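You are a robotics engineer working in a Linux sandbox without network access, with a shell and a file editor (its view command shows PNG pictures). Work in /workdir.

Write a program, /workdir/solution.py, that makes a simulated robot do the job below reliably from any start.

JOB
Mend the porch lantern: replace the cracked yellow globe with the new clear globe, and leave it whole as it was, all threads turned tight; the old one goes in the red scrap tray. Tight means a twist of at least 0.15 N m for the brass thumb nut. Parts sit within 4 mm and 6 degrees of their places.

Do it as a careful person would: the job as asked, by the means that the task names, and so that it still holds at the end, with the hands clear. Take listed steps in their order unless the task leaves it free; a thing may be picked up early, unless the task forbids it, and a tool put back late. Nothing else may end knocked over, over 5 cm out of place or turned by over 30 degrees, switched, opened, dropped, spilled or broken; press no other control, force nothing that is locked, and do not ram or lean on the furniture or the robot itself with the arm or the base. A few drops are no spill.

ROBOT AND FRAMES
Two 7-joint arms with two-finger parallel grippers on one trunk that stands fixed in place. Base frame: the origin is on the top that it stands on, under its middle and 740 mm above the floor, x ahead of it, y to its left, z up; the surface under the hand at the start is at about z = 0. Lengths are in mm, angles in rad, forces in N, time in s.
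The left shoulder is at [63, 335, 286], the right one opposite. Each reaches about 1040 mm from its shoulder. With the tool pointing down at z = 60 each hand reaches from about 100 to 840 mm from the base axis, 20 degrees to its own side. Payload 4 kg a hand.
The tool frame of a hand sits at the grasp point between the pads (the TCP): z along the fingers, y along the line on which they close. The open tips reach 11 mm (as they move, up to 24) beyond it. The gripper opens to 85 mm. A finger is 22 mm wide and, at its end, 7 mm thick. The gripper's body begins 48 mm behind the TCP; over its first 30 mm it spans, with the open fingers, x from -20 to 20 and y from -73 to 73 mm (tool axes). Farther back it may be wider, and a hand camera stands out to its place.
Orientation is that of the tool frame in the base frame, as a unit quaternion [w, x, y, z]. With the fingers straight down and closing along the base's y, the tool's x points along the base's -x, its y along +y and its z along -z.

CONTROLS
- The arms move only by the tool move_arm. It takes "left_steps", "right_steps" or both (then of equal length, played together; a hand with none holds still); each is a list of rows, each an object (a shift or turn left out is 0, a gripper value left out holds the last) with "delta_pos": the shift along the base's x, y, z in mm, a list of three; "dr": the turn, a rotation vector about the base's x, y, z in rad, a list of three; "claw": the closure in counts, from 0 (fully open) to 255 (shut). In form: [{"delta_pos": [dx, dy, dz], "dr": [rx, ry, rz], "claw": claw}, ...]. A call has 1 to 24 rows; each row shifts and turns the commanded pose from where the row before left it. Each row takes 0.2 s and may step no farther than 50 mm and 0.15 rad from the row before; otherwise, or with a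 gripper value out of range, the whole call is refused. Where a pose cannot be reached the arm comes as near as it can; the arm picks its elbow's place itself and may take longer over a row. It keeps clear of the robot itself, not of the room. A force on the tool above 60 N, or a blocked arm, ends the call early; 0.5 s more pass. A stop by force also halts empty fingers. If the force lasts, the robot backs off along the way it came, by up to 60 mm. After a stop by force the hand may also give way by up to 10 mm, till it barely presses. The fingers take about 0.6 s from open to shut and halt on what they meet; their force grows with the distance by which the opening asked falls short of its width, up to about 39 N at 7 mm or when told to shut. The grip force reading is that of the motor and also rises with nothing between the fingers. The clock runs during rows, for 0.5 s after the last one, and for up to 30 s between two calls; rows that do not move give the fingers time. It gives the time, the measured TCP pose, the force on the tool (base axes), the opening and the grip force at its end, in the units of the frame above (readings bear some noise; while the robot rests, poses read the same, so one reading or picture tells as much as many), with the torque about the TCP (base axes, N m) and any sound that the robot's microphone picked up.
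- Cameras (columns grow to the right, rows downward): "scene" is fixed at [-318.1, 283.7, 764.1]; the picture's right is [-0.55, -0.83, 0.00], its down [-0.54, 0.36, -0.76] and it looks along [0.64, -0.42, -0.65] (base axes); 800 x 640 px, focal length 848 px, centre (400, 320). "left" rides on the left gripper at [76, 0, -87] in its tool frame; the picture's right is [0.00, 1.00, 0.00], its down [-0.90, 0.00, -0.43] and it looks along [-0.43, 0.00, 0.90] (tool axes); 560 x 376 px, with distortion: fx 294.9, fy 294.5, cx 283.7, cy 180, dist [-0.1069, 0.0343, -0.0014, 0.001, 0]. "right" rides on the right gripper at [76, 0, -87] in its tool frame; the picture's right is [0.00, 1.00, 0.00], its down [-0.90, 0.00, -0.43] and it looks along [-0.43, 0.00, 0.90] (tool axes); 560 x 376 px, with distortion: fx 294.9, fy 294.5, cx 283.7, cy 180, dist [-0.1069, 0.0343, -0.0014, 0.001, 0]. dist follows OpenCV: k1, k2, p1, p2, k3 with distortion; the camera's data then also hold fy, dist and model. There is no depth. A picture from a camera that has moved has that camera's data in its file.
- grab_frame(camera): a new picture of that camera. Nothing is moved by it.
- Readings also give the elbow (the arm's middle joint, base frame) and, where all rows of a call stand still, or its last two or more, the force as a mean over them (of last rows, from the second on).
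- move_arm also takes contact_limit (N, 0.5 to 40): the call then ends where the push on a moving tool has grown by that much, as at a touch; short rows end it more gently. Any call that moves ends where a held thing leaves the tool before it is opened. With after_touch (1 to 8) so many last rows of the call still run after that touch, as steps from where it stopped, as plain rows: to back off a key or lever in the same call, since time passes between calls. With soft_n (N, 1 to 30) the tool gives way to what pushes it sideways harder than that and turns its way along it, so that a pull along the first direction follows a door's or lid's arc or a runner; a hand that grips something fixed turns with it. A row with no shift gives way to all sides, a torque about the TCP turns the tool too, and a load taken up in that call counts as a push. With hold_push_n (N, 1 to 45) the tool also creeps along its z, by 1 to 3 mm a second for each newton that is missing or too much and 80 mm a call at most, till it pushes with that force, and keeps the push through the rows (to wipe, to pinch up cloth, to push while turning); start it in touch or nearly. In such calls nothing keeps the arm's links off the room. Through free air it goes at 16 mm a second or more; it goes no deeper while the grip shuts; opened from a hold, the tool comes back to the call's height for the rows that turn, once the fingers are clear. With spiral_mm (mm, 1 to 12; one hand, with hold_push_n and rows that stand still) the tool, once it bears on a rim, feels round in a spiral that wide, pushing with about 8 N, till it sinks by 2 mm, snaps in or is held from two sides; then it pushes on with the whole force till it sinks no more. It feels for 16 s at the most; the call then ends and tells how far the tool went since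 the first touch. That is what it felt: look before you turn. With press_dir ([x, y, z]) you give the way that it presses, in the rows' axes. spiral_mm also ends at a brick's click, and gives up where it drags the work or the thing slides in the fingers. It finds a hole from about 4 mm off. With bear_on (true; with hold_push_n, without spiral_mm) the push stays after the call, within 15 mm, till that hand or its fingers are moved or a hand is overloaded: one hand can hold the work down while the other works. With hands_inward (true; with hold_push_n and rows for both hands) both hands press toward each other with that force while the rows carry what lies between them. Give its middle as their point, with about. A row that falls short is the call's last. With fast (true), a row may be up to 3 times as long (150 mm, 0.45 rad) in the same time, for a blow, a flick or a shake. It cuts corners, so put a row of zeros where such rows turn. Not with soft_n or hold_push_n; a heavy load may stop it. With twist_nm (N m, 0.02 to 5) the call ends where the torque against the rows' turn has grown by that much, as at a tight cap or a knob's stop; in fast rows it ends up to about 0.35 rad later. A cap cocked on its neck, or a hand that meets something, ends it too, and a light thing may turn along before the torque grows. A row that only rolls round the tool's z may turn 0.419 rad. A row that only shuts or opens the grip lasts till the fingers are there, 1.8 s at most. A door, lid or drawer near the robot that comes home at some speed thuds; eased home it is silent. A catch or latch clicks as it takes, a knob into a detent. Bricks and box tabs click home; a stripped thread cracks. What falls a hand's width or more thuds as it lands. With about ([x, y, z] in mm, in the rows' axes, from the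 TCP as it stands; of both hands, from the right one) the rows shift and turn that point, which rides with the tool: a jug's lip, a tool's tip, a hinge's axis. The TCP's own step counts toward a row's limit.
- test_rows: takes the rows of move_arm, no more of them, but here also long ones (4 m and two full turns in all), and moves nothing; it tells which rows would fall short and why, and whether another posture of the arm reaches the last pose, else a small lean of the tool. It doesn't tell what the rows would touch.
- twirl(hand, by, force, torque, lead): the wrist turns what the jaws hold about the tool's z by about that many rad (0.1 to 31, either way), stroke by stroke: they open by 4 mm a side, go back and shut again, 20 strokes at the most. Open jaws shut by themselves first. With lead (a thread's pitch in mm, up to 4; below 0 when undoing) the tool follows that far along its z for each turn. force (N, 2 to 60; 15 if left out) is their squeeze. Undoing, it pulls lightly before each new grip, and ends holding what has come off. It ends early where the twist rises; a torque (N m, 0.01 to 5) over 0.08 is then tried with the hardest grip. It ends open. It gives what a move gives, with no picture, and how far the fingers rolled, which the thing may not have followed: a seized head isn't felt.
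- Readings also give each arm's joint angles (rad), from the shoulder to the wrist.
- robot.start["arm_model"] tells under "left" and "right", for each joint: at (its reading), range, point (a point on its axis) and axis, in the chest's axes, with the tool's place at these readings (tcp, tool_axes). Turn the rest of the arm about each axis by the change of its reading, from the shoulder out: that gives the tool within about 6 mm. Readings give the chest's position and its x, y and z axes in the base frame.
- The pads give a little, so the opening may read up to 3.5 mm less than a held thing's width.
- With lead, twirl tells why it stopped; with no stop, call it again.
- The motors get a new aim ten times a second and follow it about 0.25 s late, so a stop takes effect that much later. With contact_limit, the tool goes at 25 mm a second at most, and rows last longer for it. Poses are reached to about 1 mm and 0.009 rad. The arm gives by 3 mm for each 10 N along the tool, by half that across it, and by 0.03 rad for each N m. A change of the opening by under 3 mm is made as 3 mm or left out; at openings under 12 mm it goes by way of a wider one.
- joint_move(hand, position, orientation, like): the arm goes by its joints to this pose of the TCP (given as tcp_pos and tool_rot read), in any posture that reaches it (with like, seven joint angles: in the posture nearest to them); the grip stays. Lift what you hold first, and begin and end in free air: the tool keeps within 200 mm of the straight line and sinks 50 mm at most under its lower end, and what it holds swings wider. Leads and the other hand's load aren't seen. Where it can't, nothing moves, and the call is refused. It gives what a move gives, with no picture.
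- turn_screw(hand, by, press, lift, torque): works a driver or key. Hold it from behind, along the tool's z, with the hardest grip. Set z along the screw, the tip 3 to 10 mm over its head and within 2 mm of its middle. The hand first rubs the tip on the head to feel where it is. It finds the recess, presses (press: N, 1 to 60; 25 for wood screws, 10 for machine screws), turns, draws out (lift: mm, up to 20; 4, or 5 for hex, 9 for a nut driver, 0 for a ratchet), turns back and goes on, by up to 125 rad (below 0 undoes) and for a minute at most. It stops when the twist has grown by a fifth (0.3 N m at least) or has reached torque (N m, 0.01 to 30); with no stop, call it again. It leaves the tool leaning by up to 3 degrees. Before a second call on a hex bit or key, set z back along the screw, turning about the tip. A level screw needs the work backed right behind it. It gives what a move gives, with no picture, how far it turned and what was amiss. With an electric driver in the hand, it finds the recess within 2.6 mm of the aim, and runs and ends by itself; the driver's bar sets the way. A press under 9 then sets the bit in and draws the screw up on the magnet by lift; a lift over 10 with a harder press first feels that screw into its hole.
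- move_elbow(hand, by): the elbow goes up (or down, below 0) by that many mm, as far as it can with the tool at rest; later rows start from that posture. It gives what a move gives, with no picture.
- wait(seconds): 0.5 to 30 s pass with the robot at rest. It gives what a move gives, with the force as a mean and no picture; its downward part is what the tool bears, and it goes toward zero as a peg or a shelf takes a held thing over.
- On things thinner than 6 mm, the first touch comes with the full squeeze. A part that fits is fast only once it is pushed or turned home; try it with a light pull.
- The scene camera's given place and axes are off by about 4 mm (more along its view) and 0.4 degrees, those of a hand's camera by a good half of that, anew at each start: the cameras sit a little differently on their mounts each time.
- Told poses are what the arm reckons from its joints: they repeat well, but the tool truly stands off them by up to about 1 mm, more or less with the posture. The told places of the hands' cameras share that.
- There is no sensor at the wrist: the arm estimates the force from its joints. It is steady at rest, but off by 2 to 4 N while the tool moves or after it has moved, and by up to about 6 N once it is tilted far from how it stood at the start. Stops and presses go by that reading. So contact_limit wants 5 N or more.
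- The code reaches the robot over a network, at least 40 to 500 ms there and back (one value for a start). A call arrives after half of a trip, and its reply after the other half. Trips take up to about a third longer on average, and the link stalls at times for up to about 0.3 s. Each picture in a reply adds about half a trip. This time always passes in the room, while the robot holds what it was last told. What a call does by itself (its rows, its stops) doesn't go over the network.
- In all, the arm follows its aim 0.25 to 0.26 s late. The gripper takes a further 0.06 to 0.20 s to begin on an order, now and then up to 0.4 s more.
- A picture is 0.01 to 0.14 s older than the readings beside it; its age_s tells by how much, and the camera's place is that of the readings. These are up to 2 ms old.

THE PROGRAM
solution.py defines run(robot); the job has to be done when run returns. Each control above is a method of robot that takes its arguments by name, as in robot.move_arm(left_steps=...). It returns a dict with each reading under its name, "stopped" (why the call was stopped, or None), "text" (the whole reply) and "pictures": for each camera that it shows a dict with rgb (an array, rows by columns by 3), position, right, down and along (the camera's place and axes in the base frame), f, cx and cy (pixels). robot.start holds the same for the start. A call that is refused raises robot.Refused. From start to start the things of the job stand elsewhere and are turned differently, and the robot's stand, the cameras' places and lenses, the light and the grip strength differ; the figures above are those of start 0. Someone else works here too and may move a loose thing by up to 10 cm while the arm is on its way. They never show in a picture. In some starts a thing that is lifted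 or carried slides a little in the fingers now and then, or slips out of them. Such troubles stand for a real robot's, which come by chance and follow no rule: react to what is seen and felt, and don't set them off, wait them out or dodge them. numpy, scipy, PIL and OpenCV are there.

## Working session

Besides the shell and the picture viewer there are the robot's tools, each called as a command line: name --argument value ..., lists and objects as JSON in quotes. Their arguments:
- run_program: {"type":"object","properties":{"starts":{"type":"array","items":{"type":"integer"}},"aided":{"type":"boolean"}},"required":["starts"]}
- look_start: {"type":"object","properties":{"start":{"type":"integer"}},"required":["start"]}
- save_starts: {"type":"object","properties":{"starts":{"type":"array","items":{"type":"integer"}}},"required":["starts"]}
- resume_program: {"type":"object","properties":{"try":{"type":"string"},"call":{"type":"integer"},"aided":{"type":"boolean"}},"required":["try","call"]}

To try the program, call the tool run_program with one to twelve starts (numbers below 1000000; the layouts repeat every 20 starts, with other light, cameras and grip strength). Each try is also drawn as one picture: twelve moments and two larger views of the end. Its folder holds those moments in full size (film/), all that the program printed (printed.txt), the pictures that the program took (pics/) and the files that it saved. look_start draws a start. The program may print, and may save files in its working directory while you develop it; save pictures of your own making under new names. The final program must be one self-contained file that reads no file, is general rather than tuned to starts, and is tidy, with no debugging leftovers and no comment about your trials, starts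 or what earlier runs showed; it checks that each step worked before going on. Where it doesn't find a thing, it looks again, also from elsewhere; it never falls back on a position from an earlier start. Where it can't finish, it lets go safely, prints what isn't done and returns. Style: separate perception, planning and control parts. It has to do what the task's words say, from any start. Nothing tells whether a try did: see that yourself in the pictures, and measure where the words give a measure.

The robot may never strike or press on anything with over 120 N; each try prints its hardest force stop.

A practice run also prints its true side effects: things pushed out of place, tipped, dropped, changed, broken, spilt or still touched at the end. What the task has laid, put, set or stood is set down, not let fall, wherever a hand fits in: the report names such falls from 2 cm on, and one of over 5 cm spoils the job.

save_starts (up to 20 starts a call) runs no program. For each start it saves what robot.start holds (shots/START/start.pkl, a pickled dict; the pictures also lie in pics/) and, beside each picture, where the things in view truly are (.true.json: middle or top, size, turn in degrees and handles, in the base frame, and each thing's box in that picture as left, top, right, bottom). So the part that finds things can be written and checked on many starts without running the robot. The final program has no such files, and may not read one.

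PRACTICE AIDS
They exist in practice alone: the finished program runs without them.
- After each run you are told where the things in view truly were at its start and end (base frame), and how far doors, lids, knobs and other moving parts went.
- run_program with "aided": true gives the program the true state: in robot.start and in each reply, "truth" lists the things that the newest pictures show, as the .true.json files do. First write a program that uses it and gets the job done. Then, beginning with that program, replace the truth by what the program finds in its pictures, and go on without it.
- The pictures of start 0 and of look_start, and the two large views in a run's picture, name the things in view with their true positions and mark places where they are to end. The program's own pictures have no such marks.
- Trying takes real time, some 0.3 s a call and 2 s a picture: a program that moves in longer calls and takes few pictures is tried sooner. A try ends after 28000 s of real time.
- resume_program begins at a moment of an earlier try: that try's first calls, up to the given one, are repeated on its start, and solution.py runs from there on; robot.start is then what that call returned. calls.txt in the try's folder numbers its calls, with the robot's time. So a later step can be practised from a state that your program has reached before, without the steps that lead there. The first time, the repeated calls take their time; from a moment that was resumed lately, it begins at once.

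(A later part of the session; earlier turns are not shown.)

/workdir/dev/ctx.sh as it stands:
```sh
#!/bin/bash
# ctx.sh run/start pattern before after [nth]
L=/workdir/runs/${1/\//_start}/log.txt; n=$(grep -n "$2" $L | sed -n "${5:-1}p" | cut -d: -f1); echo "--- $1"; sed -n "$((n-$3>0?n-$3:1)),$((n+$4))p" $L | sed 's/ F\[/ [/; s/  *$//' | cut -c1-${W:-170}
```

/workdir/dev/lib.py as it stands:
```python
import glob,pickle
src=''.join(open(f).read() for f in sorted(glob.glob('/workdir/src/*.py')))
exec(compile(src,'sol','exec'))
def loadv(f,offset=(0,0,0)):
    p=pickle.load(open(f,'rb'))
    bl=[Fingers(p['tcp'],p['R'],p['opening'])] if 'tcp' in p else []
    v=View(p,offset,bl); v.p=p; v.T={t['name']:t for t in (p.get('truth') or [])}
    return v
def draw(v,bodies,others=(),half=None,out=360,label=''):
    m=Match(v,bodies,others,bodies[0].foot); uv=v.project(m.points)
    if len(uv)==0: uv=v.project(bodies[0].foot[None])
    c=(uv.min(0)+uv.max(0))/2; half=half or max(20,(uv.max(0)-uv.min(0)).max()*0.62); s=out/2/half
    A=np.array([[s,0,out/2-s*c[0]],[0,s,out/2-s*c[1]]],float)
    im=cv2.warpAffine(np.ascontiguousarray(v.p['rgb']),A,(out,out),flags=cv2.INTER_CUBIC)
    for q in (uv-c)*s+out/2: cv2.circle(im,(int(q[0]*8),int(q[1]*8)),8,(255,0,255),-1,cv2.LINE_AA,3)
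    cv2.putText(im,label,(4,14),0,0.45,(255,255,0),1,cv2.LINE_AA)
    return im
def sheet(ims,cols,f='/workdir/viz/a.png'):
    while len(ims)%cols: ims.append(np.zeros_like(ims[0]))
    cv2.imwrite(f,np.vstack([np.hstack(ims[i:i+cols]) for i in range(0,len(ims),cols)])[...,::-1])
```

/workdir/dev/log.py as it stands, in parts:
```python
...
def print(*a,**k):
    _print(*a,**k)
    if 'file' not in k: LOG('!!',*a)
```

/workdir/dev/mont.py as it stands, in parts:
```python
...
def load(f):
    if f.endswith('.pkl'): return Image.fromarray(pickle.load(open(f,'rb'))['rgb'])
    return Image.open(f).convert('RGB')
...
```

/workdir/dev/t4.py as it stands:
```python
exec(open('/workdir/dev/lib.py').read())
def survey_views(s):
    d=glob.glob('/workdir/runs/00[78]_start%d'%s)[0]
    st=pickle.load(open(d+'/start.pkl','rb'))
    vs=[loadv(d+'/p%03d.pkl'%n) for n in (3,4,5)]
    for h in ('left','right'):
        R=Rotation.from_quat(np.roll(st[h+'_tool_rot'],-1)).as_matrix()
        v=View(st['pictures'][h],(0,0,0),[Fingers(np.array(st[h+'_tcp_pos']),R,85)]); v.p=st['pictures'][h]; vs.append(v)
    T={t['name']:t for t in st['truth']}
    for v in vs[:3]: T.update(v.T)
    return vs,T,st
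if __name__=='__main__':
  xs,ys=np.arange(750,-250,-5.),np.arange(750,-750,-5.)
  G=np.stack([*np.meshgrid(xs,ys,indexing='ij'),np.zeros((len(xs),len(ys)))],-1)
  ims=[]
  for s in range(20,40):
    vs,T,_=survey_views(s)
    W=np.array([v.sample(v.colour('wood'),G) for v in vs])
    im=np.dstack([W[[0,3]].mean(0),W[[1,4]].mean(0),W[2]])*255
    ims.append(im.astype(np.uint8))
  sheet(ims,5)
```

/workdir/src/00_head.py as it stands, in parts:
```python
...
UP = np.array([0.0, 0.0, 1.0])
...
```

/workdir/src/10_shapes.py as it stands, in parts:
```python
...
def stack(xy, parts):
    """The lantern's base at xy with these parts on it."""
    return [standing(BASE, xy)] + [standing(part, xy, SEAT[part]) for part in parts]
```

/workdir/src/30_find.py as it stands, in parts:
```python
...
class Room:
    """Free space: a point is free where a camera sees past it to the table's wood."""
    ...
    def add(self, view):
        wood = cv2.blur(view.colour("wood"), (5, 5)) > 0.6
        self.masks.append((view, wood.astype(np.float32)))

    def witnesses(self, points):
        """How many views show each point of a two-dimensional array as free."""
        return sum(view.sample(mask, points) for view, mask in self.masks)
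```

run_program --starts '[0,1,6,8,12,15,40,44,47,54,17,19]' --aided true

```text
start 0: the program ran to its end; ended at 588 s after 272 calls; force stops 0; side effects: none; picture: runs/012_start0/film.png
truly, at the start (base frame, mm): lantern base middle [292.0, -40.0, 91.0], turned -109.0 degrees; clear globe middle [248.0, -177.0, 38.0], turned 119.0 degrees; lantern hood middle [293.0, -37.0, 161.0], turned -109.0 degrees; brass thumb nut middle [293.0, -38.0, 184.0], turned -109.0 degrees; cracked yellow globe middle [293.0, -38.0, 110.0], turned -109.0 degrees; scrap top [290.0, 155.0, 4.0], turned -90.0 degrees; lantern leaflet middle [545.0, -124.0, 133.0], turned -73.0 degrees; red scrap tray middle [290.0, 155.0, 15.0], turned -90.0 degrees
truly, at the end (base frame, mm): lantern base middle [292.0, -41.0, 91.0], turned -109.0 degrees; clear globe middle [293.0, -38.0, 110.0], turned 135.0 degrees; lantern hood middle [292.0, -39.0, 160.0], turned 170.0 degrees; brass thumb nut middle [293.0, -39.0, 184.0], turned 172.0 degrees; cracked yellow globe middle [290.0, 155.0, 42.0], turned -3.0 degrees; scrap top [290.0, 155.0, 4.0], turned -90.0 degrees
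Trying again: the fingers did not close on the hood.
The lantern is mended.

start 1: the program ran to its end; ended at 673 s after 262 calls; force stops 0; side effects: none; picture: runs/012_start1/film.png
truly, at the start (base frame, mm): lantern base middle [189.0, -52.0, 91.0], turned -74.0 degrees; clear globe middle [312.0, 24.0, 38.0], turned 178.0 degrees; lantern hood middle [188.0, -49.0, 161.0], turned -74.0 degrees; brass thumb nut middle [188.0, -49.0, 184.0], turned -74.0 degrees; scrap top [290.0, 155.0, 4.0], turned -90.0 degrees; lantern leaflet middle [564.0, 45.0, 133.0], turned -96.0 degrees; red scrap tray middle [290.0, 155.0, 15.0], turned -90.0 degrees
truly, at the end (base frame, mm): lantern base middle [189.0, -54.0, 91.0], turned -72.0 degrees; clear globe middle [189.0, -51.0, 110.0], turned -128.0 degrees; lantern hood middle [188.0, -52.0, 160.0], turned -137.0 degrees; brass thumb nut middle [188.0, -51.0, 184.0], turned -121.0 degrees; cracked yellow globe middle [291.0, 155.0, 42.0], turned -39.0 degrees; scrap top [290.0, 155.0, 4.0], turned -90.0 degrees
The lantern is mended.

start 6: the program ran to its end; ended at 768 s after 273 calls; force stops 0; side effects: none; picture: runs/012_start6/film.png
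truly, at the start (base frame, mm): lantern base middle [331.0, 40.0, 91.0], turned -114.0 degrees; clear globe middle [254.0, -126.0, 38.0], turned -82.0 degrees; lantern hood middle [332.0, 43.0, 161.0], turned -114.0 degrees; brass thumb nut middle [332.0, 43.0, 184.0], turned -114.0 degrees; cracked yellow globe middle [332.0, 43.0, 110.0], turned -114.0 degrees; scrap top [290.0, 255.0, 4.0], turned -90.0 degrees; lantern leaflet middle [575.0, 54.0, 133.0], turned -91.0 degrees; red scrap tray middle [290.0, 255.0, 15.0], turned -90.0 degrees
truly, at the end (base frame, mm): lantern base middle [331.0, 39.0, 91.0], turned -113.0 degrees; clear globe middle [332.0, 41.0, 110.0], turned 24.0 degrees; lantern hood middle [332.0, 41.0, 160.0], turned 35.0 degrees; brass thumb nut middle [332.0, 42.0, 184.0], turned 131.0 degrees; cracked yellow globe middle [289.0, 255.0, 42.0], turned 36.0 degrees; scrap top [290.0, 255.0, 4.0], turned -90.0 degrees
The lantern is mended.

start 8: the program ran to its end; ended at 653 s after 272 calls; force stops 0; side effects: none; picture: runs/012_start8/film.png
truly, at the start (base frame, mm): lantern base middle [372.0, -41.0, 91.0], turned -122.0 degrees; clear globe middle [181.0, -29.0, 38.0], turned -53.0 degrees; lantern hood middle [374.0, -39.0, 161.0], turned -122.0 degrees; brass thumb nut middle [374.0, -39.0, 184.0], turned -122.0 degrees; cracked yellow globe middle [374.0, -39.0, 110.0], turned -122.0 degrees; scrap top [290.0, 155.0, 4.0], turned -90.0 degrees; red scrap tray middle [290.0, 155.0, 15.0], turned -90.0 degrees; lantern leaflet middle [613.0, -47.0, 133.0], turned -93.0 degrees
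truly, at the end (base frame, mm): lantern base middle [372.0, -41.0, 91.0], turned -122.0 degrees; clear globe middle [373.0, -39.0, 110.0], turned 51.0 degrees; lantern hood middle [374.0, -39.0, 160.0], turned 20.0 degrees; brass thumb nut middle [374.0, -39.0, 184.0], turned 173.0 degrees; cracked yellow globe middle [290.0, 156.0, 42.0], turned 131.0 degrees; scrap top [290.0, 155.0, 4.0], turned -90.0 degrees
Trying again: the right hand was stopped (stopped in row 3 (right hand): the held thing left the tool; the commanded pose is now the measured one).
The lantern is mended.

start 12: the program ran to its end; ended at 594 s after 265 calls; force stops 0; side effects: none; picture: runs/012_start12/film.png
truly, at the start (base frame, mm): lantern base middle [328.0, -169.0, 91.0], turned -85.0 degrees; clear globe middle [158.0, -1.0, 38.0], turned 47.0 degrees; lantern hood middle [328.0, -166.0, 161.0], turned -85.0 degrees; brass thumb nut middle [328.0, -166.0, 184.0], turned -85.0 degrees; cracked yellow globe middle [328.0, -166.0, 110.0], turned -85.0 degrees; scrap top [290.0, 105.0, 4.0], turned -90.0 degrees; lantern leaflet middle [595.0, -64.0, 133.0], turned -97.0 degrees; red scrap tray middle [290.0, 105.0, 15.0], turned -90.0 degrees
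truly, at the end (base frame, mm): lantern base middle [330.0, -171.0, 91.0], turned -84.0 degrees; clear globe middle [330.0, -168.0, 110.0], turned -66.0 degrees; lantern hood middle [329.0, -168.0, 161.0], turned -131.0 degrees; brass thumb nut middle [329.0, -168.0, 184.0], turned -149.0 degrees; cracked yellow globe middle [291.0, 106.0, 42.0], turned 46.0 degrees; scrap top [290.0, 105.0, 4.0], turned -90.0 degrees
Trying again: the fingers did not close on the hood.
The lantern is mended.

start 15: the program ran to its end; ended at 857 s after 352 calls; force stops 0; side effects: none; picture: runs/012_start15/film.png
truly, at the start (base frame, mm): lantern base middle [219.0, -9.0, 91.0], turned -81.0 degrees; clear globe middle [211.0, -146.0, 38.0], turned -86.0 degrees; lantern hood middle [219.0, -6.0, 161.0], turned -81.0 degrees; brass thumb nut middle [219.0, -6.0, 184.0], turned -81.0 degrees; cracked yellow globe middle [219.0, -6.0, 110.0], turned -81.0 degrees; scrap top [290.0, 155.0, 4.0], turned -90.0 degrees; lantern leaflet middle [588.0, -70.0, 133.0], turned -72.0 degrees; red scrap tray middle [290.0, 155.0, 15.0], turned -90.0 degrees
truly, at the end (base frame, mm): lantern base middle [220.0, -9.0, 91.0], turned -81.0 degrees; clear globe middle [220.0, -5.0, 110.0], turned -67.0 degrees; lantern hood middle [220.0, -6.0, 160.0], turned -38.0 degrees; brass thumb nut middle [220.0, -6.0, 184.0], turned 103.0 degrees; cracked yellow globe middle [291.0, 156.0, 42.0], turned 90.0 degrees; scrap top [290.0, 155.0, 4.0], turned -90.0 degrees
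Trying again: the brass thumb nut has left the fingers.
Trying again: the left hand was stopped (stopped in row 7 (left hand): the arm was blocked; the commanded pose is now the measured one).
The lantern is mended.

start 40: the program ran to its end; ended at 548 s after 251 calls; force stops 0; side effects: none; picture: runs/012_start40/film.png
truly, at the start (base frame, mm): lantern base middle [292.0, -40.0, 91.0], turned -109.0 degrees; clear globe middle [248.0, -177.0, 38.0], turned 119.0 degrees; lantern hood middle [293.0, -37.0, 161.0], turned -109.0 degrees; brass thumb nut middle [293.0, -38.0, 184.0], turned -109.0 degrees; cracked yellow globe middle [293.0, -38.0, 110.0], turned -109.0 degrees; scrap top [290.0, 155.0, 4.0], turned -90.0 degrees; lantern leaflet middle [545.0, -124.0, 133.0], turned -73.0 degrees; red scrap tray middle [290.0, 155.0, 15.0], turned -90.0 degrees
truly, at the end (base frame, mm): lantern base middle [292.0, -42.0, 91.0], turned -109.0 degrees; clear globe middle [293.0, -40.0, 110.0], turned 131.0 degrees; lantern hood middle [293.0, -39.0, 161.0], turned -109.0 degrees; brass thumb nut middle [293.0, -39.0, 184.0], turned 138.0 degrees; cracked yellow globe middle [290.0, 154.0, 42.0], turned -119.0 degrees
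The lantern is mended.

start 44: the program ran to its end; ended at 748 s after 323 calls; force stops 0; side effects: none; picture: runs/012_start44/film.png
truly, at the start (base frame, mm): lantern base middle [289.0, -114.0, 91.0], turned -124.0 degrees; clear globe middle [32.0, -92.0, 38.0], turned 1.0 degrees; lantern hood middle [291.0, -111.0, 161.0], turned -124.0 degrees; brass thumb nut middle [291.0, -111.0, 184.0], turned -124.0 degrees; cracked yellow globe middle [291.0, -111.0, 110.0], turned -124.0 degrees; scrap top [240.0, 105.0, 4.0], turned -90.0 degrees; lantern leaflet middle [563.0, -28.0, 133.0], turned -91.0 degrees
truly, at the end (base frame, mm): lantern base middle [289.0, -113.0, 91.0], turned -124.0 degrees; clear globe middle [290.0, -110.0, 110.0], turned 56.0 degrees; lantern hood middle [290.0, -110.0, 161.0], turned -151.0 degrees; brass thumb nut middle [290.0, -110.0, 184.0], turned -163.0 degrees; cracked yellow globe middle [239.0, 105.0, 42.0], turned -88.0 degrees; scrap top [240.0, 105.0, 4.0], turned -90.0 degrees
Trying again: the nut has slid in the fingers.
Trying again: the fingers did not close on the brass thumb nut.
The lantern is mended.

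start 47: the program ran to its end; ended at 711 s after 307 calls; force stops 0; side effects: none; picture: runs/012_start47/film.png
truly, at the start (base frame, mm): lantern base middle [341.0, -177.0, 91.0], turned -102.0 degrees; clear globe middle [215.0, -245.0, 38.0], turned 61.0 degrees; lantern hood middle [342.0, -174.0, 161.0], turned -102.0 degrees; brass thumb nut middle [342.0, -174.0, 184.0], turned -102.0 degrees; cracked yellow globe middle [342.0, -174.0, 110.0], turned -102.0 degrees; scrap top [290.0, 55.0, 4.0], turned -90.0 degrees; lantern leaflet middle [563.0, -107.0, 133.0], turned -93.0 degrees
truly, at the end (base frame, mm): lantern base middle [340.0, -176.0, 91.0], turned -103.0 degrees; clear globe middle [340.0, -172.0, 110.0], turned -27.0 degrees; lantern reflector middle [340.0, -172.0, 151.0], turned 51.0 degrees; lantern hood middle [340.0, -172.0, 160.0], turned 30.0 degrees; brass thumb nut middle [340.0, -173.0, 184.0], turned 134.0 degrees; cracked yellow globe middle [289.0, 52.0, 42.0], turned -148.0 degrees; scrap top [290.0, 55.0, 4.0], turned -90.0 degrees
Trying again: the right hand was stopped (stopped in row 11 (right hand): the held thing left the tool; the commanded pose is now the measured one).
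Trying again: the right hand was stopped (stopped in row 3 (right hand): the held thing left the tool; the commanded pose is now the measured one).
The lantern is mended.

start 54: the program ran to its end; ended at 609 s after 264 calls; force stops 0; side effects: none; picture: runs/012_start54/film.png
truly, at the start (base frame, mm): lantern base middle [143.0, -5.0, 91.0], turned -87.0 degrees; clear globe middle [319.0, -53.0, 38.0], turned 82.0 degrees; lantern hood middle [142.0, -2.0, 161.0], turned -87.0 degrees; brass thumb nut middle [142.0, -2.0, 184.0], turned -87.0 degrees; scrap top [190.0, 205.0, 4.0], turned -90.0 degrees; lantern leaflet middle [484.0, 94.0, 133.0], turned -86.0 degrees; red scrap tray middle [190.0, 205.0, 15.0], turned -90.0 degrees
truly, at the end (base frame, mm): lantern base middle [141.0, -2.0, 91.0], turned -86.0 degrees; clear globe middle [141.0, 1.0, 110.0], turned 140.0 degrees; lantern hood middle [140.0, 1.0, 160.0], turned -109.0 degrees; brass thumb nut middle [140.0, 1.0, 184.0], turned 133.0 degrees; cracked yellow globe middle [188.0, 207.0, 42.0], turned -22.0 degrees; scrap top [190.0, 205.0, 4.0], turned -90.0 degrees
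The lantern is mended.

start 17: the program ran to its end; ended at 704 s after 277 calls; force stops 0; side effects: none; picture: runs/012_start17/film.png
truly, at the start (base frame, mm): lantern base middle [234.0, 26.0, 91.0], turned -101.0 degrees; clear globe middle [88.0, -193.0, 38.0], turned -59.0 degrees; lantern hood middle [235.0, 29.0, 161.0], turned -101.0 degrees; brass thumb nut middle [235.0, 29.0, 184.0], turned -101.0 degrees; cracked yellow globe middle [235.0, 29.0, 110.0], turned -101.0 degrees; scrap top [240.0, 205.0, 4.0], turned -90.0 degrees; lantern leaflet middle [422.0, 177.0, 133.0], turned -89.0 degrees; red scrap tray middle [240.0, 205.0, 15.0], turned -90.0 degrees
truly, at the end (base frame, mm): lantern base middle [234.0, 26.0, 91.0], turned -101.0 degrees; clear globe middle [235.0, 30.0, 110.0], turned 170.0 degrees; lantern hood middle [234.0, 29.0, 160.0], turned -117.0 degrees; brass thumb nut middle [234.0, 29.0, 184.0], turned 128.0 degrees; cracked yellow globe middle [239.0, 207.0, 42.0], turned 37.0 degrees; scrap top [240.0, 205.0, 4.0], turned -90.0 degrees
The lantern is mended.

start 19: the program ran to its end; ended at 692 s after 254 calls; force stops 0; side effects: none; picture: runs/012_start19/film.png
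truly, at the start (base frame, mm): lantern base middle [154.0, -14.0, 91.0], turned -100.0 degrees; clear globe middle [324.0, -85.0, 38.0], turned 60.0 degrees; lantern hood middle [155.0, -11.0, 161.0], turned -100.0 degrees; brass thumb nut middle [155.0, -11.0, 184.0], turned -100.0 degrees; cracked yellow globe middle [155.0, -11.0, 110.0], turned -100.0 degrees; scrap top [290.0, 155.0, 4.0], turned -90.0 degrees; lantern leaflet middle [500.0, -129.0, 133.0], turned -88.0 degrees; red scrap tray middle [290.0, 155.0, 15.0], turned -90.0 degrees
truly, at the end (base frame, mm): lantern base middle [155.0, -16.0, 91.0], turned -100.0 degrees; clear globe middle [155.0, -13.0, 110.0], turned 130.0 degrees; lantern hood middle [154.0, -13.0, 160.0], turned -103.0 degrees; brass thumb nut middle [155.0, -13.0, 184.0], turned -173.0 degrees; cracked yellow globe middle [291.0, 154.0, 42.0], turned -37.0 degrees; scrap top [290.0, 155.0, 4.0], turned -90.0 degrees
Trying again: the hood has left the fingers.
The lantern is mended.
```

```bash
cd /workdir; W=200 dev/ctx.sh 012/15 "has left the fingers" 12 75
```

```text
--- 012/15
  see brass thumb nut [340.5,354.5,-0.5] 0.83
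  STANCE [340.5,354.5,27.5] h2.34 l0.00 c0.7
#220 471s lm [340.5,355.7,92.9] h2.33 [-3,1,-2] T-0.10 o46.0/0 q0.0,-2.2 e683
#221 Pl
  see brass thumb nut [340.3,353.7,-0.5] 0.79
#222 473s lm [340.9,352.8,52.6] h2.33 [-2,3,-3] T-0.06 o46.0/0 q0.0,-2.2 e662
#223 475s lm [340.9,353.1,27.5] h2.33 [-0,0,-2] T0.07 o46.0/0 q0.0,-2.2 e645 co=6.0
#224 476s lm [340.6,353.0,27.4] h2.33 [-0,-0,-1] T0.07 o46.0/0 q0.0,-2.2 e645
#225 477s lm [340.4,353.9,27.1] h2.33 [0,0,-1] T0.07 o46.0/0 q0.0,-2.2 e645
#226 478s lm [340.5,353.9,27.1] h2.34 [0,-0,-1] T0.06 o25.6/36 q0.0,-2.2 e645
  HOLD [0.0,0.0,27.6] lean 0.00
#227 480s lm [340.2,354.1,57.5] h2.34 [0,-0,-2] T-0.08 o14.4/3 q0.0,-2.2 e665
!! Trying again: the brass thumb nut has left the fingers.
#228 481s lm [339.7,354.1,57.1] h2.34 [-0,-0,-2] T0.05 o46.4/0 q0.0,-2.2 e665
#229 483s lm [339.9,353.9,97.2] h2.34 [-2,0,-1] T-0.17 o46.4/0 q0.0,-2.2 e684
#231 485s lm [339.7,353.6,355.1] h2.34 [-2,2,-1] T0.02 o46.4/0 q0.0,-2.3 e705
#232 490s lj [280.3,469.6,475.9] h1.25 [-3,-0,-1] T-0.08 o46.4/0 q0.0,-0.7 e703
#233 Ps nut[365,390,11]/72/180
#234 Pl
#235 Pr
  search brass thumb nut [('[364.0,393.0]', 0, 0.61), ('[413.0,-316.0]', 0, 0.23), ('[-390.0,-56.0]', 0, 0.21)]
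#236 528s lj [364.9,392.7,355.2] h2.95 [-2,0,-1] T0.03 o46.4/0 q-0.2,-2.7 e706
#237 Pl
  see brass thumb nut [364.2,390.6,-0.5] 0.84
  STANCE [364.2,390.6,27.5] h2.95 l0.00 c0.4
#239 538s lm [364.2,390.7,92.0] h2.95 [-1,1,-3] T-0.07 o46.4/0 q-0.1,-2.8 e676
#240 Pl
  see brass thumb nut [364.4,391.2,11.0] 0.79 Q2 y0.00
#242 547s lm [364.5,390.3,355.4] h2.95 [-1,-1,-1] T-0.12 o46.4/0 q-0.1,-2.8 e707
#243 Pl
  see brass thumb nut [364.5,390.4,11.0] 0.83 Q2 y0.00
#244 559s lj [357.1,400.1,355.6] h2.20 t28 [1,1,-2] T-0.22 o46.4/0 q0.0,-1.3 e706
  STANCE [357.0,400.8,28.4] h2.20 l-0.50 c0.6
#246 561s lm [357.0,400.3,93.3] h2.19 t28 [-0,0,-1] T0.20 o46.4/0 q-0.1,-0.6 e662
#247 Pl
  see brass thumb nut [365.1,390.8,11.0] 0.71 Q2 y0.00
#248 568s lm [357.8,400.2,54.0] h2.19 t28 [1,1,-2] T0.00 o46.4/0 q-0.3,-0.5 e631
#249 570s lm [357.7,400.6,29.0] h2.19 t28 [0,-1,-1] T0.05 o46.4/0 q-0.3,-0.3 e605 co=6.0
#250 572s lm [357.7,400.6,29.0] h2.19 t28 [0,-1,-1] T0.07 o25.6/36 q-0.3,-0.3 e605
  HOLD [-7.4,-0.0,12.0] lean 2.64
#251 573s lm [357.5,401.0,56.1] h2.20 t27 [0,-2,-5] T-0.15 o25.6/36 q-0.2,-0.5 e633
#253 576s lm [358.0,401.0,355.0] h2.20 t27 [0,-1,-3] T-0.15 o25.6/36 q-0.0,-1.3 e705
#254 581s lj [353.0,337.2,355.2] h2.32 t39 [-2,-1,0] T-0.34 o25.6/35 q-0.0,-2.6 e674
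  STANCE [352.3,336.8,25.2] h2.32 l1.07 c5.0
#256 Pl nut[344,347,338]/56/108
  FOLLOW False [-7.4,-0.0,12.0] tilt 29 [0.52, 0.78]
#257 584s lm [352.6,337.6,66.4] h2.32 t50 [-4,-2,1] T-0.64 o25.6/36 q0.2,-2.8 e492  the left forearm leant on something, up to 30 N; stops so far: 1; r7 the arm was blocked
!! Trying again: the left hand was stopped (stopped in row 7 (left hand): the arm was blocked; the commanded pose is now the measured one).
#258 587s lm [352.1,337.3,226.5] h2.32 t50 [-5,-2,0] T-0.88 o25.6/36 q0.2,-2.7 e593  stops so far: 1
#260 590s lm [353.0,337.0,354.9] h2.32 t39 [-1,-0,1] T-0.14 o25.6/35 q0.3,-2.5 e674  stops so far: 1
  STANCE [352.3,336.8,25.2] h2.32 l1.07 c4.8
#262 Pl nut[344,346,337]/57/109
  FOLLOW False [-7.4,-0.0,12.0] tilt 29 [0.52, 0.78]
#263 593s lm [352.1,338.0,50.8] h2.33 t50 [-4,-2,1] T-0.53 o25.6/36 q0.2,-2.8 e478  stops so far: 1
#264 595s lm [352.4,337.9,40.4] h2.33 t50 [-4,-1,-1] T-0.54 o25.6/35 q0.2,-2.8 e469 co=6.0 the left forearm leant on something, up to 14 N; stops so far: 1; r2 TOUCH
#265 596s lm [351.9,337.6,25.6] h2.33 t50 [-4,-1,3] T-0.44 o25.6/36 q0.2,-2.8 e459 co=6.0 the left forearm leant on something, up to 13 N; stops so far: 1; r3 TOUCH
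#266 598s lm [351.9,337.7,25.5] h2.33 t50 [-5,-0,2] T-0.46 o45.6/0 q0.2,-2.8 e457  stops so far: 1
#267 599s lm [351.6,337.5,38.1] h2.33 t50 [-3,-1,1] T-0.63 o45.6/0 q0.2,-2.8 e469  stops so far: 1
#268 600s lm [352.1,337.9,90.3] h2.33 t50 [-5,-1,2] T-0.76 o45.6/0 q0.3,-2.8 e507  stops so far: 1
#270 605s lm [352.6,336.8,354.2] h2.33 t38 [-3,-3,0] T-0.51 o45.6/0 q0.3,-2.5 e675  stops so far: 1
#271 608s lj [340.5,349.7,354.5] h2.32 [-2,-0,-2] T-0.32 o45.6/0 q-0.0,-2.2 e705  stops so far: 1
#272 Pl nut[336,346,13]/43/90
  see brass thumb nut [337.6,344.8,13.0] 0.79 Q1 y2.32
  STANCE [336.6,345.9,26.0] h2.32 l0.00 c13.5
#274 616s lm [335.8,345.5,91.2] h2.32 [-2,1,-1] T0.07 o45.6/0 q-0.0,-2.3 e683  stops so far: 1
#275 Pl
  see brass thumb nut [336.1,347.2,13.0] 0.71 Q1 y2.35
#276 622s lm [335.0,348.3,58.0] h2.35 [-2,2,-2] T-0.01 o45.6/0 q0.0,-2.3 e667  stops so far: 1
#277 624s lm [334.7,348.4,25.6] h2.35 [-2,2,-2] T0.07 o45.6/0 q0.0,-2.3 e644 co=6.0 stops so far: 1
#278 626s lm [334.8,348.4,25.8] h2.35 [-2,2,-1] T0.05 o25.6/35 q0.0,-2.3 e645  stops so far: 1
  HOLD [-12.8,-0.0,12.8] lean 1.57
#279 627s lm [334.8,348.0,56.0] h2.35 [-1,1,-3] T-0.22 o25.6/36 q0.0,-2.2 e665  stops so far: 1
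#281 630s lm [334.0,348.0,355.0] h2.35 [-2,-1,-4] T-0.27 o25.6/36 q0.1,-2.3 e704  stops so far: 1
#282 645s lj [333.1,358.9,355.1] h-0.92 t53 [1,-3,-2] T0.08 o25.6/36 q0.0,2.5 e700  stops so far: 1
  STANCE [333.2,359.0,20.8] h-0.93 l1.20 c3.7
#284 Pl nut[340,350,349]/157/22
  FOLLOW False [-12.8,-0.0,12.8] tilt 90 [0.53, 0.41]
#285 648s lm [333.4,358.6,45.1] h-0.92 t53 [0,0,-1] T0.18 o25.6/36 q-0.5,3.1 e406  stops so far: 1
#286 650s lm [333.4,358.2,20.4] h-0.92 t53 [-0,-0,-4] T0.26 o25.6/36 q-0.5,3.0 e366 co=6.0 stops so far: 1; r4 TOUCH
#287 652s lm [333.5,359.1,20.5] h-0.92 t53 [-1,-1,-4] T0.28 o45.6/0 q-0.5,3.0 e368  stops so far: 1
#288 653s lm [332.8,359.0,32.9] h-0.92 t53 [2,-1,-4] T-0.09 o45.6/0 q-0.6,2.9 e372  stops so far: 1
#289 654s lm [332.8,358.6,86.8] h-0.93 t53 [2,-2,-2] T-0.21 o45.6/0 q-0.8,2.6 e413  stops so far: 1
#291 657s lm [333.6,358.9,355.0] h-0.92 t53 [1,0,-2] T-0.17 o45.6/0 q-1.3,2.2 e662  stops so far: 1
#292 671s lj [339.7,349.9,354.6] h2.32 [-0,0,-1] T-0.06 o45.6/0 q-0.0,-2.2 e705  stops so far: 1
#293 Pl nut[337,354,11]/157/0
  see brass thumb nut [336.8,355.3,-0.5] 0.80
  STANCE [336.8,355.3,27.5] h2.34 l0.00 c0.6
#295 679s lm [336.8,355.2,91.9] h2.34 [0,0,-1] T0.01 o45.6/0 q-0.0,-2.2 e682  stops so far: 1
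```

View /workdir/runs/012_start15/film.png

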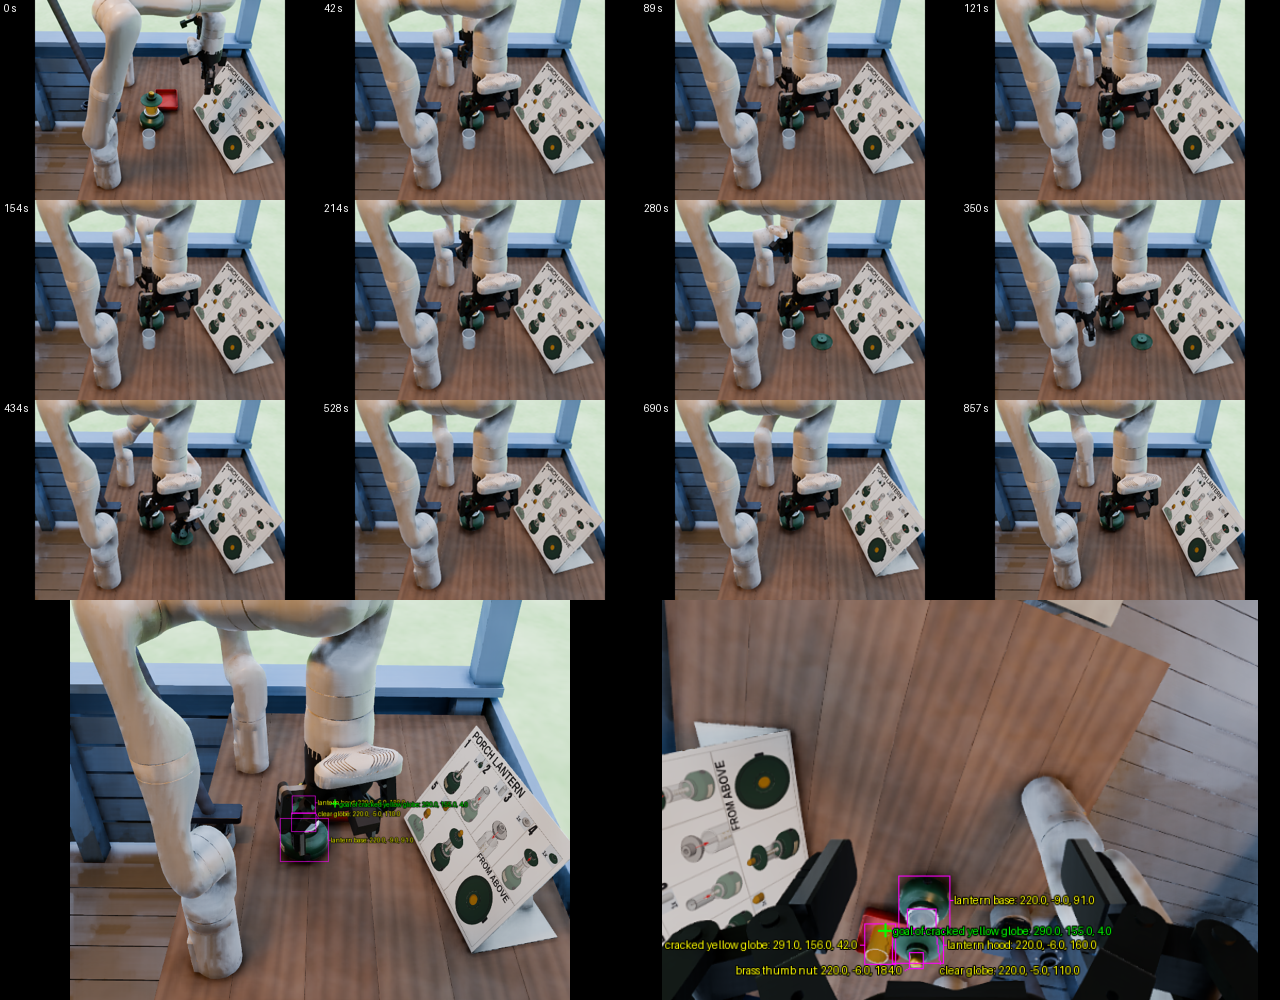

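```bash
cd /workdir && cat dev/t8.py | head -40; ls runs/012_start15 | head -20; ls shots | head -50 | tr '\n' ' '; python3 - <<'EOF'
import json,glob,pickle,numpy as np
s=pickle.load(open('/workdir/shots/15/start.pkl','rb')) if glob.glob('/workdir/shots/15/start.pkl') else None
m=s['arm_model']['left']; print(np.round(m['point']),m['tcp'],m['range'])
for f in glob.glob('/workdir/shots/15/pics/*scene*true.json'):
    for t in json.load(open(f)) if isinstance(json.load(open(f)),list) else json.load(open(f)).get('things',[]):
        if 'leaf' in t['name']: print(t)
EOF
```

```text
__name__='x'
exec(open('/workdir/dev/t4.py').read())
import types,time
ims=[]
xs,ys=np.arange(650,-150,-4.),np.arange(650,-650,-4.)
G=np.stack([*np.meshgrid(xs,ys,indexing='ij'),np.zeros((len(xs),len(ys)))],-1)
def px(p): return (int((650-p[1])/4),int((650-p[0])/4))
for s in range(20,40):
    vs,T,st=survey_views(s); t0=time.time()
    J=Job(types.SimpleNamespace(start=st)); w=J.world
    for v in vs: w.room.add(v)
    w.loose[BASE]=standing(BASE,T['lantern hood']['centre']); w.loose[NEW_GLOBE]=standing(NEW_GLOBE,T['clear globe']['centre'])
    w.loose[TRAY]=Body(TRAY,np.array([*T['scrap']['top'][:2],0.]),turn(UP*np.radians(T['scrap']['yaw'])))
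    im=np.ascontiguousarray(vs[2].sample(vs[2].p['rgb'],G)); L=w.body(BASE).foot
    def hand(st,col):
        R=st.axes; tcp=st.tcp; cv2.line(im,px(tcp-73*R[:,1]),px(tcp+73*R[:,1]),col,2); cv2.line(im,px(tcp),px(tcp+100*R[:,0]),col,2)
    out=''
    for _,p,goal in STEPS:
        A=J.arm=J.handiest_arm(p,goal); g=grasps(w,A,p,2.7 if p is NUT else 0)[0]; out+=' '+A.hand[0]+'%.0f'%g.cost+('L%.1f'%g.lean if g.lean else '')
        if p is NEW_GLOBE: hand(g,(255,255,0))
        b=w.body(p); H=Hold(b,grip_for(b),g.tcp,g.axes); w.remove(p); A.aim,A.aim_axes=g.tcp,g.axes
        if strain(A,J.work_point(p,goal))>=1000: out+='FAR'
        if goal is None:
            for k,sp in enumerate(free_spots(w,A,L)):
                S=placings(w,A,H,sp,p,0.0)
                if S and S[0].cost<8: break
            else: out+='NOSPOT'
            out+='>%s%.0f'%('k%d:'%k if k else '',S[0].cost); w.put(standing(p,sp)); cv2.circle(im,px(sp),int(p.radius/4),(0,255,0),1); hand(S[0],(0,255,255))
        elif goal is TRAY:
            S=placings(w,A,H,w.body(TRAY).foot+4*UP,TRAY); hand(S[0],(255,0,255)); out+='>%.0f'%S[0].cost; w.put(standing(p,w.body(TRAY).foot))
        else:
            S=placings(w,A,H,L+SEAT[p]*UP,BASE); out+='>%.0f'%S[0].cost; w.mount(p)
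    print(s,out,'%.1fs'%(time.time()-t0),flush=True)
    cv2.putText(im,'%d'%s,(4,14),0,0.45,(255,255,255),1,cv2.LINE_AA); ims.append(im)
sheet(ims,5)
calls.txt
film
film.png
log.txt
p003.pkl
p004.pkl
p005.pkl
p007.pkl
p010.pkl
p011.pkl
p013.pkl
p016.pkl
p019.pkl
p046.pkl
p052.pkl
p058.pkl
p062.pkl
p065.pkl
p074.pkl
p080.pkl
0 1 10 11 12 13 14 15 16 17 18 19 2 3 4 5 6 7 8 9 [[  60.  330. -128.]
 [  61.  335.    0.]
 [ 121.  333.  202.]
 [ 176.  320.  404.]
 [ 348.  202.  384.]
 [ 436.  145.  373.]
 [ 436.  145.  206.]] [436.3, 145.2, 63.5] [[-3.05433, 3.05433], [-2.19911, 2.19911], [-3.05433, 3.05433], [0.03491, 2.53073], [-3.05433, 3.05433], [-2.04204, 2.04204], [-3.05433, 3.05433]]
{'name': 'lantern leaflet', 'centre': [588.0, -70.0, 133.0], 'size': [420.0, 193.0, 265.0], 'yaw': -72.0, 'tilt': 0, 'foot_top_z': [0.0, 265.0], 'box': [507, 195, 796, 558]}
```

```bash
cd /workdir && cat dev/t4.py | head -20; cat > dev/t21.py <<'EOF'
__name__='x'
exec(open('/workdir/dev/t4.py').read())
xs,ys=np.arange(750,-150,-6.),np.arange(700,-700,-6.)
G=np.stack([*np.meshgrid(xs,ys,indexing='ij'),np.zeros((len(xs),len(ys)))],-1)
def px(p): return (int((700-p[1])/6),int((750-p[0])/6))
ims=[]
for s in range(20,40):
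    vs,T,st=survey_views(s); room=Room()
    for v in vs: room.add(v)
    H=np.zeros(G.shape[:2]); N=np.zeros(G.shape[:2])
    for z in np.arange(5,285,10.):
        u=room.witnesses(G+z*UP)<0.5; H[u]=z; N+=u
    im=cv2.applyColorMap((H/285*255).astype(np.uint8),cv2.COLORMAP_JET)[...,::-1].copy()
    t=T['lantern leaflet']; box=cv2.boxPoints(((t['centre'][0],t['centre'][1]),(420,193),t['yaw']))
    cv2.polylines(im,[np.array([px(p) for p in box])],True,(255,255,255),1)
    cv2.putText(im,'%d'%s,(4,14),0,0.45,(255,255,255),1,cv2.LINE_AA); ims.append(im)
sheet(ims,5)
EOF
python3 dev/t21.py
```

```text
exec(open('/workdir/dev/lib.py').read())
def survey_views(s):
    d=glob.glob('/workdir/runs/00[78]_start%d'%s)[0]
    st=pickle.load(open(d+'/start.pkl','rb'))
    vs=[loadv(d+'/p%03d.pkl'%n) for n in (3,4,5)]
    for h in ('left','right'):
        R=Rotation.from_quat(np.roll(st[h+'_tool_rot'],-1)).as_matrix()
        v=View(st['pictures'][h],(0,0,0),[Fingers(np.array(st[h+'_tcp_pos']),R,85)]); v.p=st['pictures'][h]; vs.append(v)
    T={t['name']:t for t in st['truth']}
    for v in vs[:3]: T.update(v.T)
    return vs,T,st
if __name__=='__main__':
  xs,ys=np.arange(750,-250,-5.),np.arange(750,-750,-5.)
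  G=np.stack([*np.meshgrid(xs,ys,indexing='ij'),np.zeros((len(xs),len(ys)))],-1)
  ims=[]
  for s in range(20,40):
    vs,T,_=survey_views(s)
    W=np.array([v.sample(v.colour('wood'),G) for v in vs])
    im=np.dstack([W[[0,3]].mean(0),W[[1,4]].mean(0),W[2]])*255
    ims.append(im.astype(np.uint8))Traceback (most recent call last):
  File "/workdir/dev/t21.py", line 14, in <module>
    t=T['lantern leaflet']; box=cv2.boxPoints(((t['centre'][0],t['centre'][1]),(420,193),t['yaw']))
      ~^^^^^^^^^^^^^^^^^^^
KeyError: 'lantern leaflet'
```

View /workdir/viz/a.png

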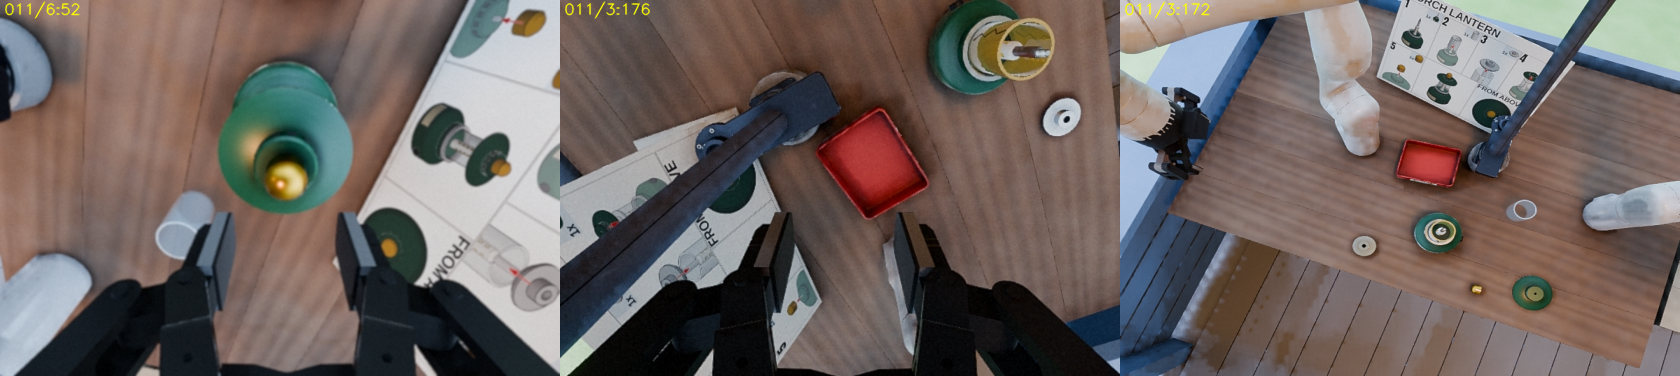

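```bash
cd /workdir && python3 - <<'EOF'
s=open('/workdir/dev/t21.py').read()
s=s.replace("t=T['lantern leaflet'];","t=T.get('lantern leaflet',{'centre':[0,0],'yaw':0});")
open('/workdir/dev/t21.py','w').write(s)
EOF
python3 dev/t21.py
```

```text
(no output)
```

View /workdir/viz/a.png

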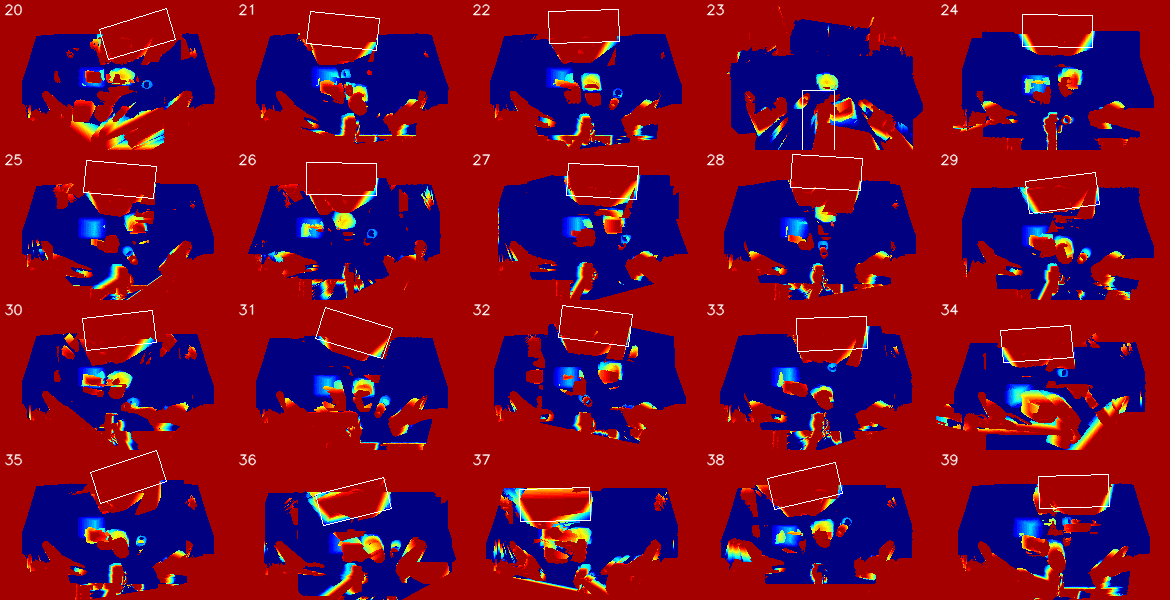

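```bash
cd /workdir && sed -i 's#applyColorMap((H/285\*255)#applyColorMap((N/28*255)#' dev/t21.py && python3 dev/t21.py
```

```text
(no output)
```

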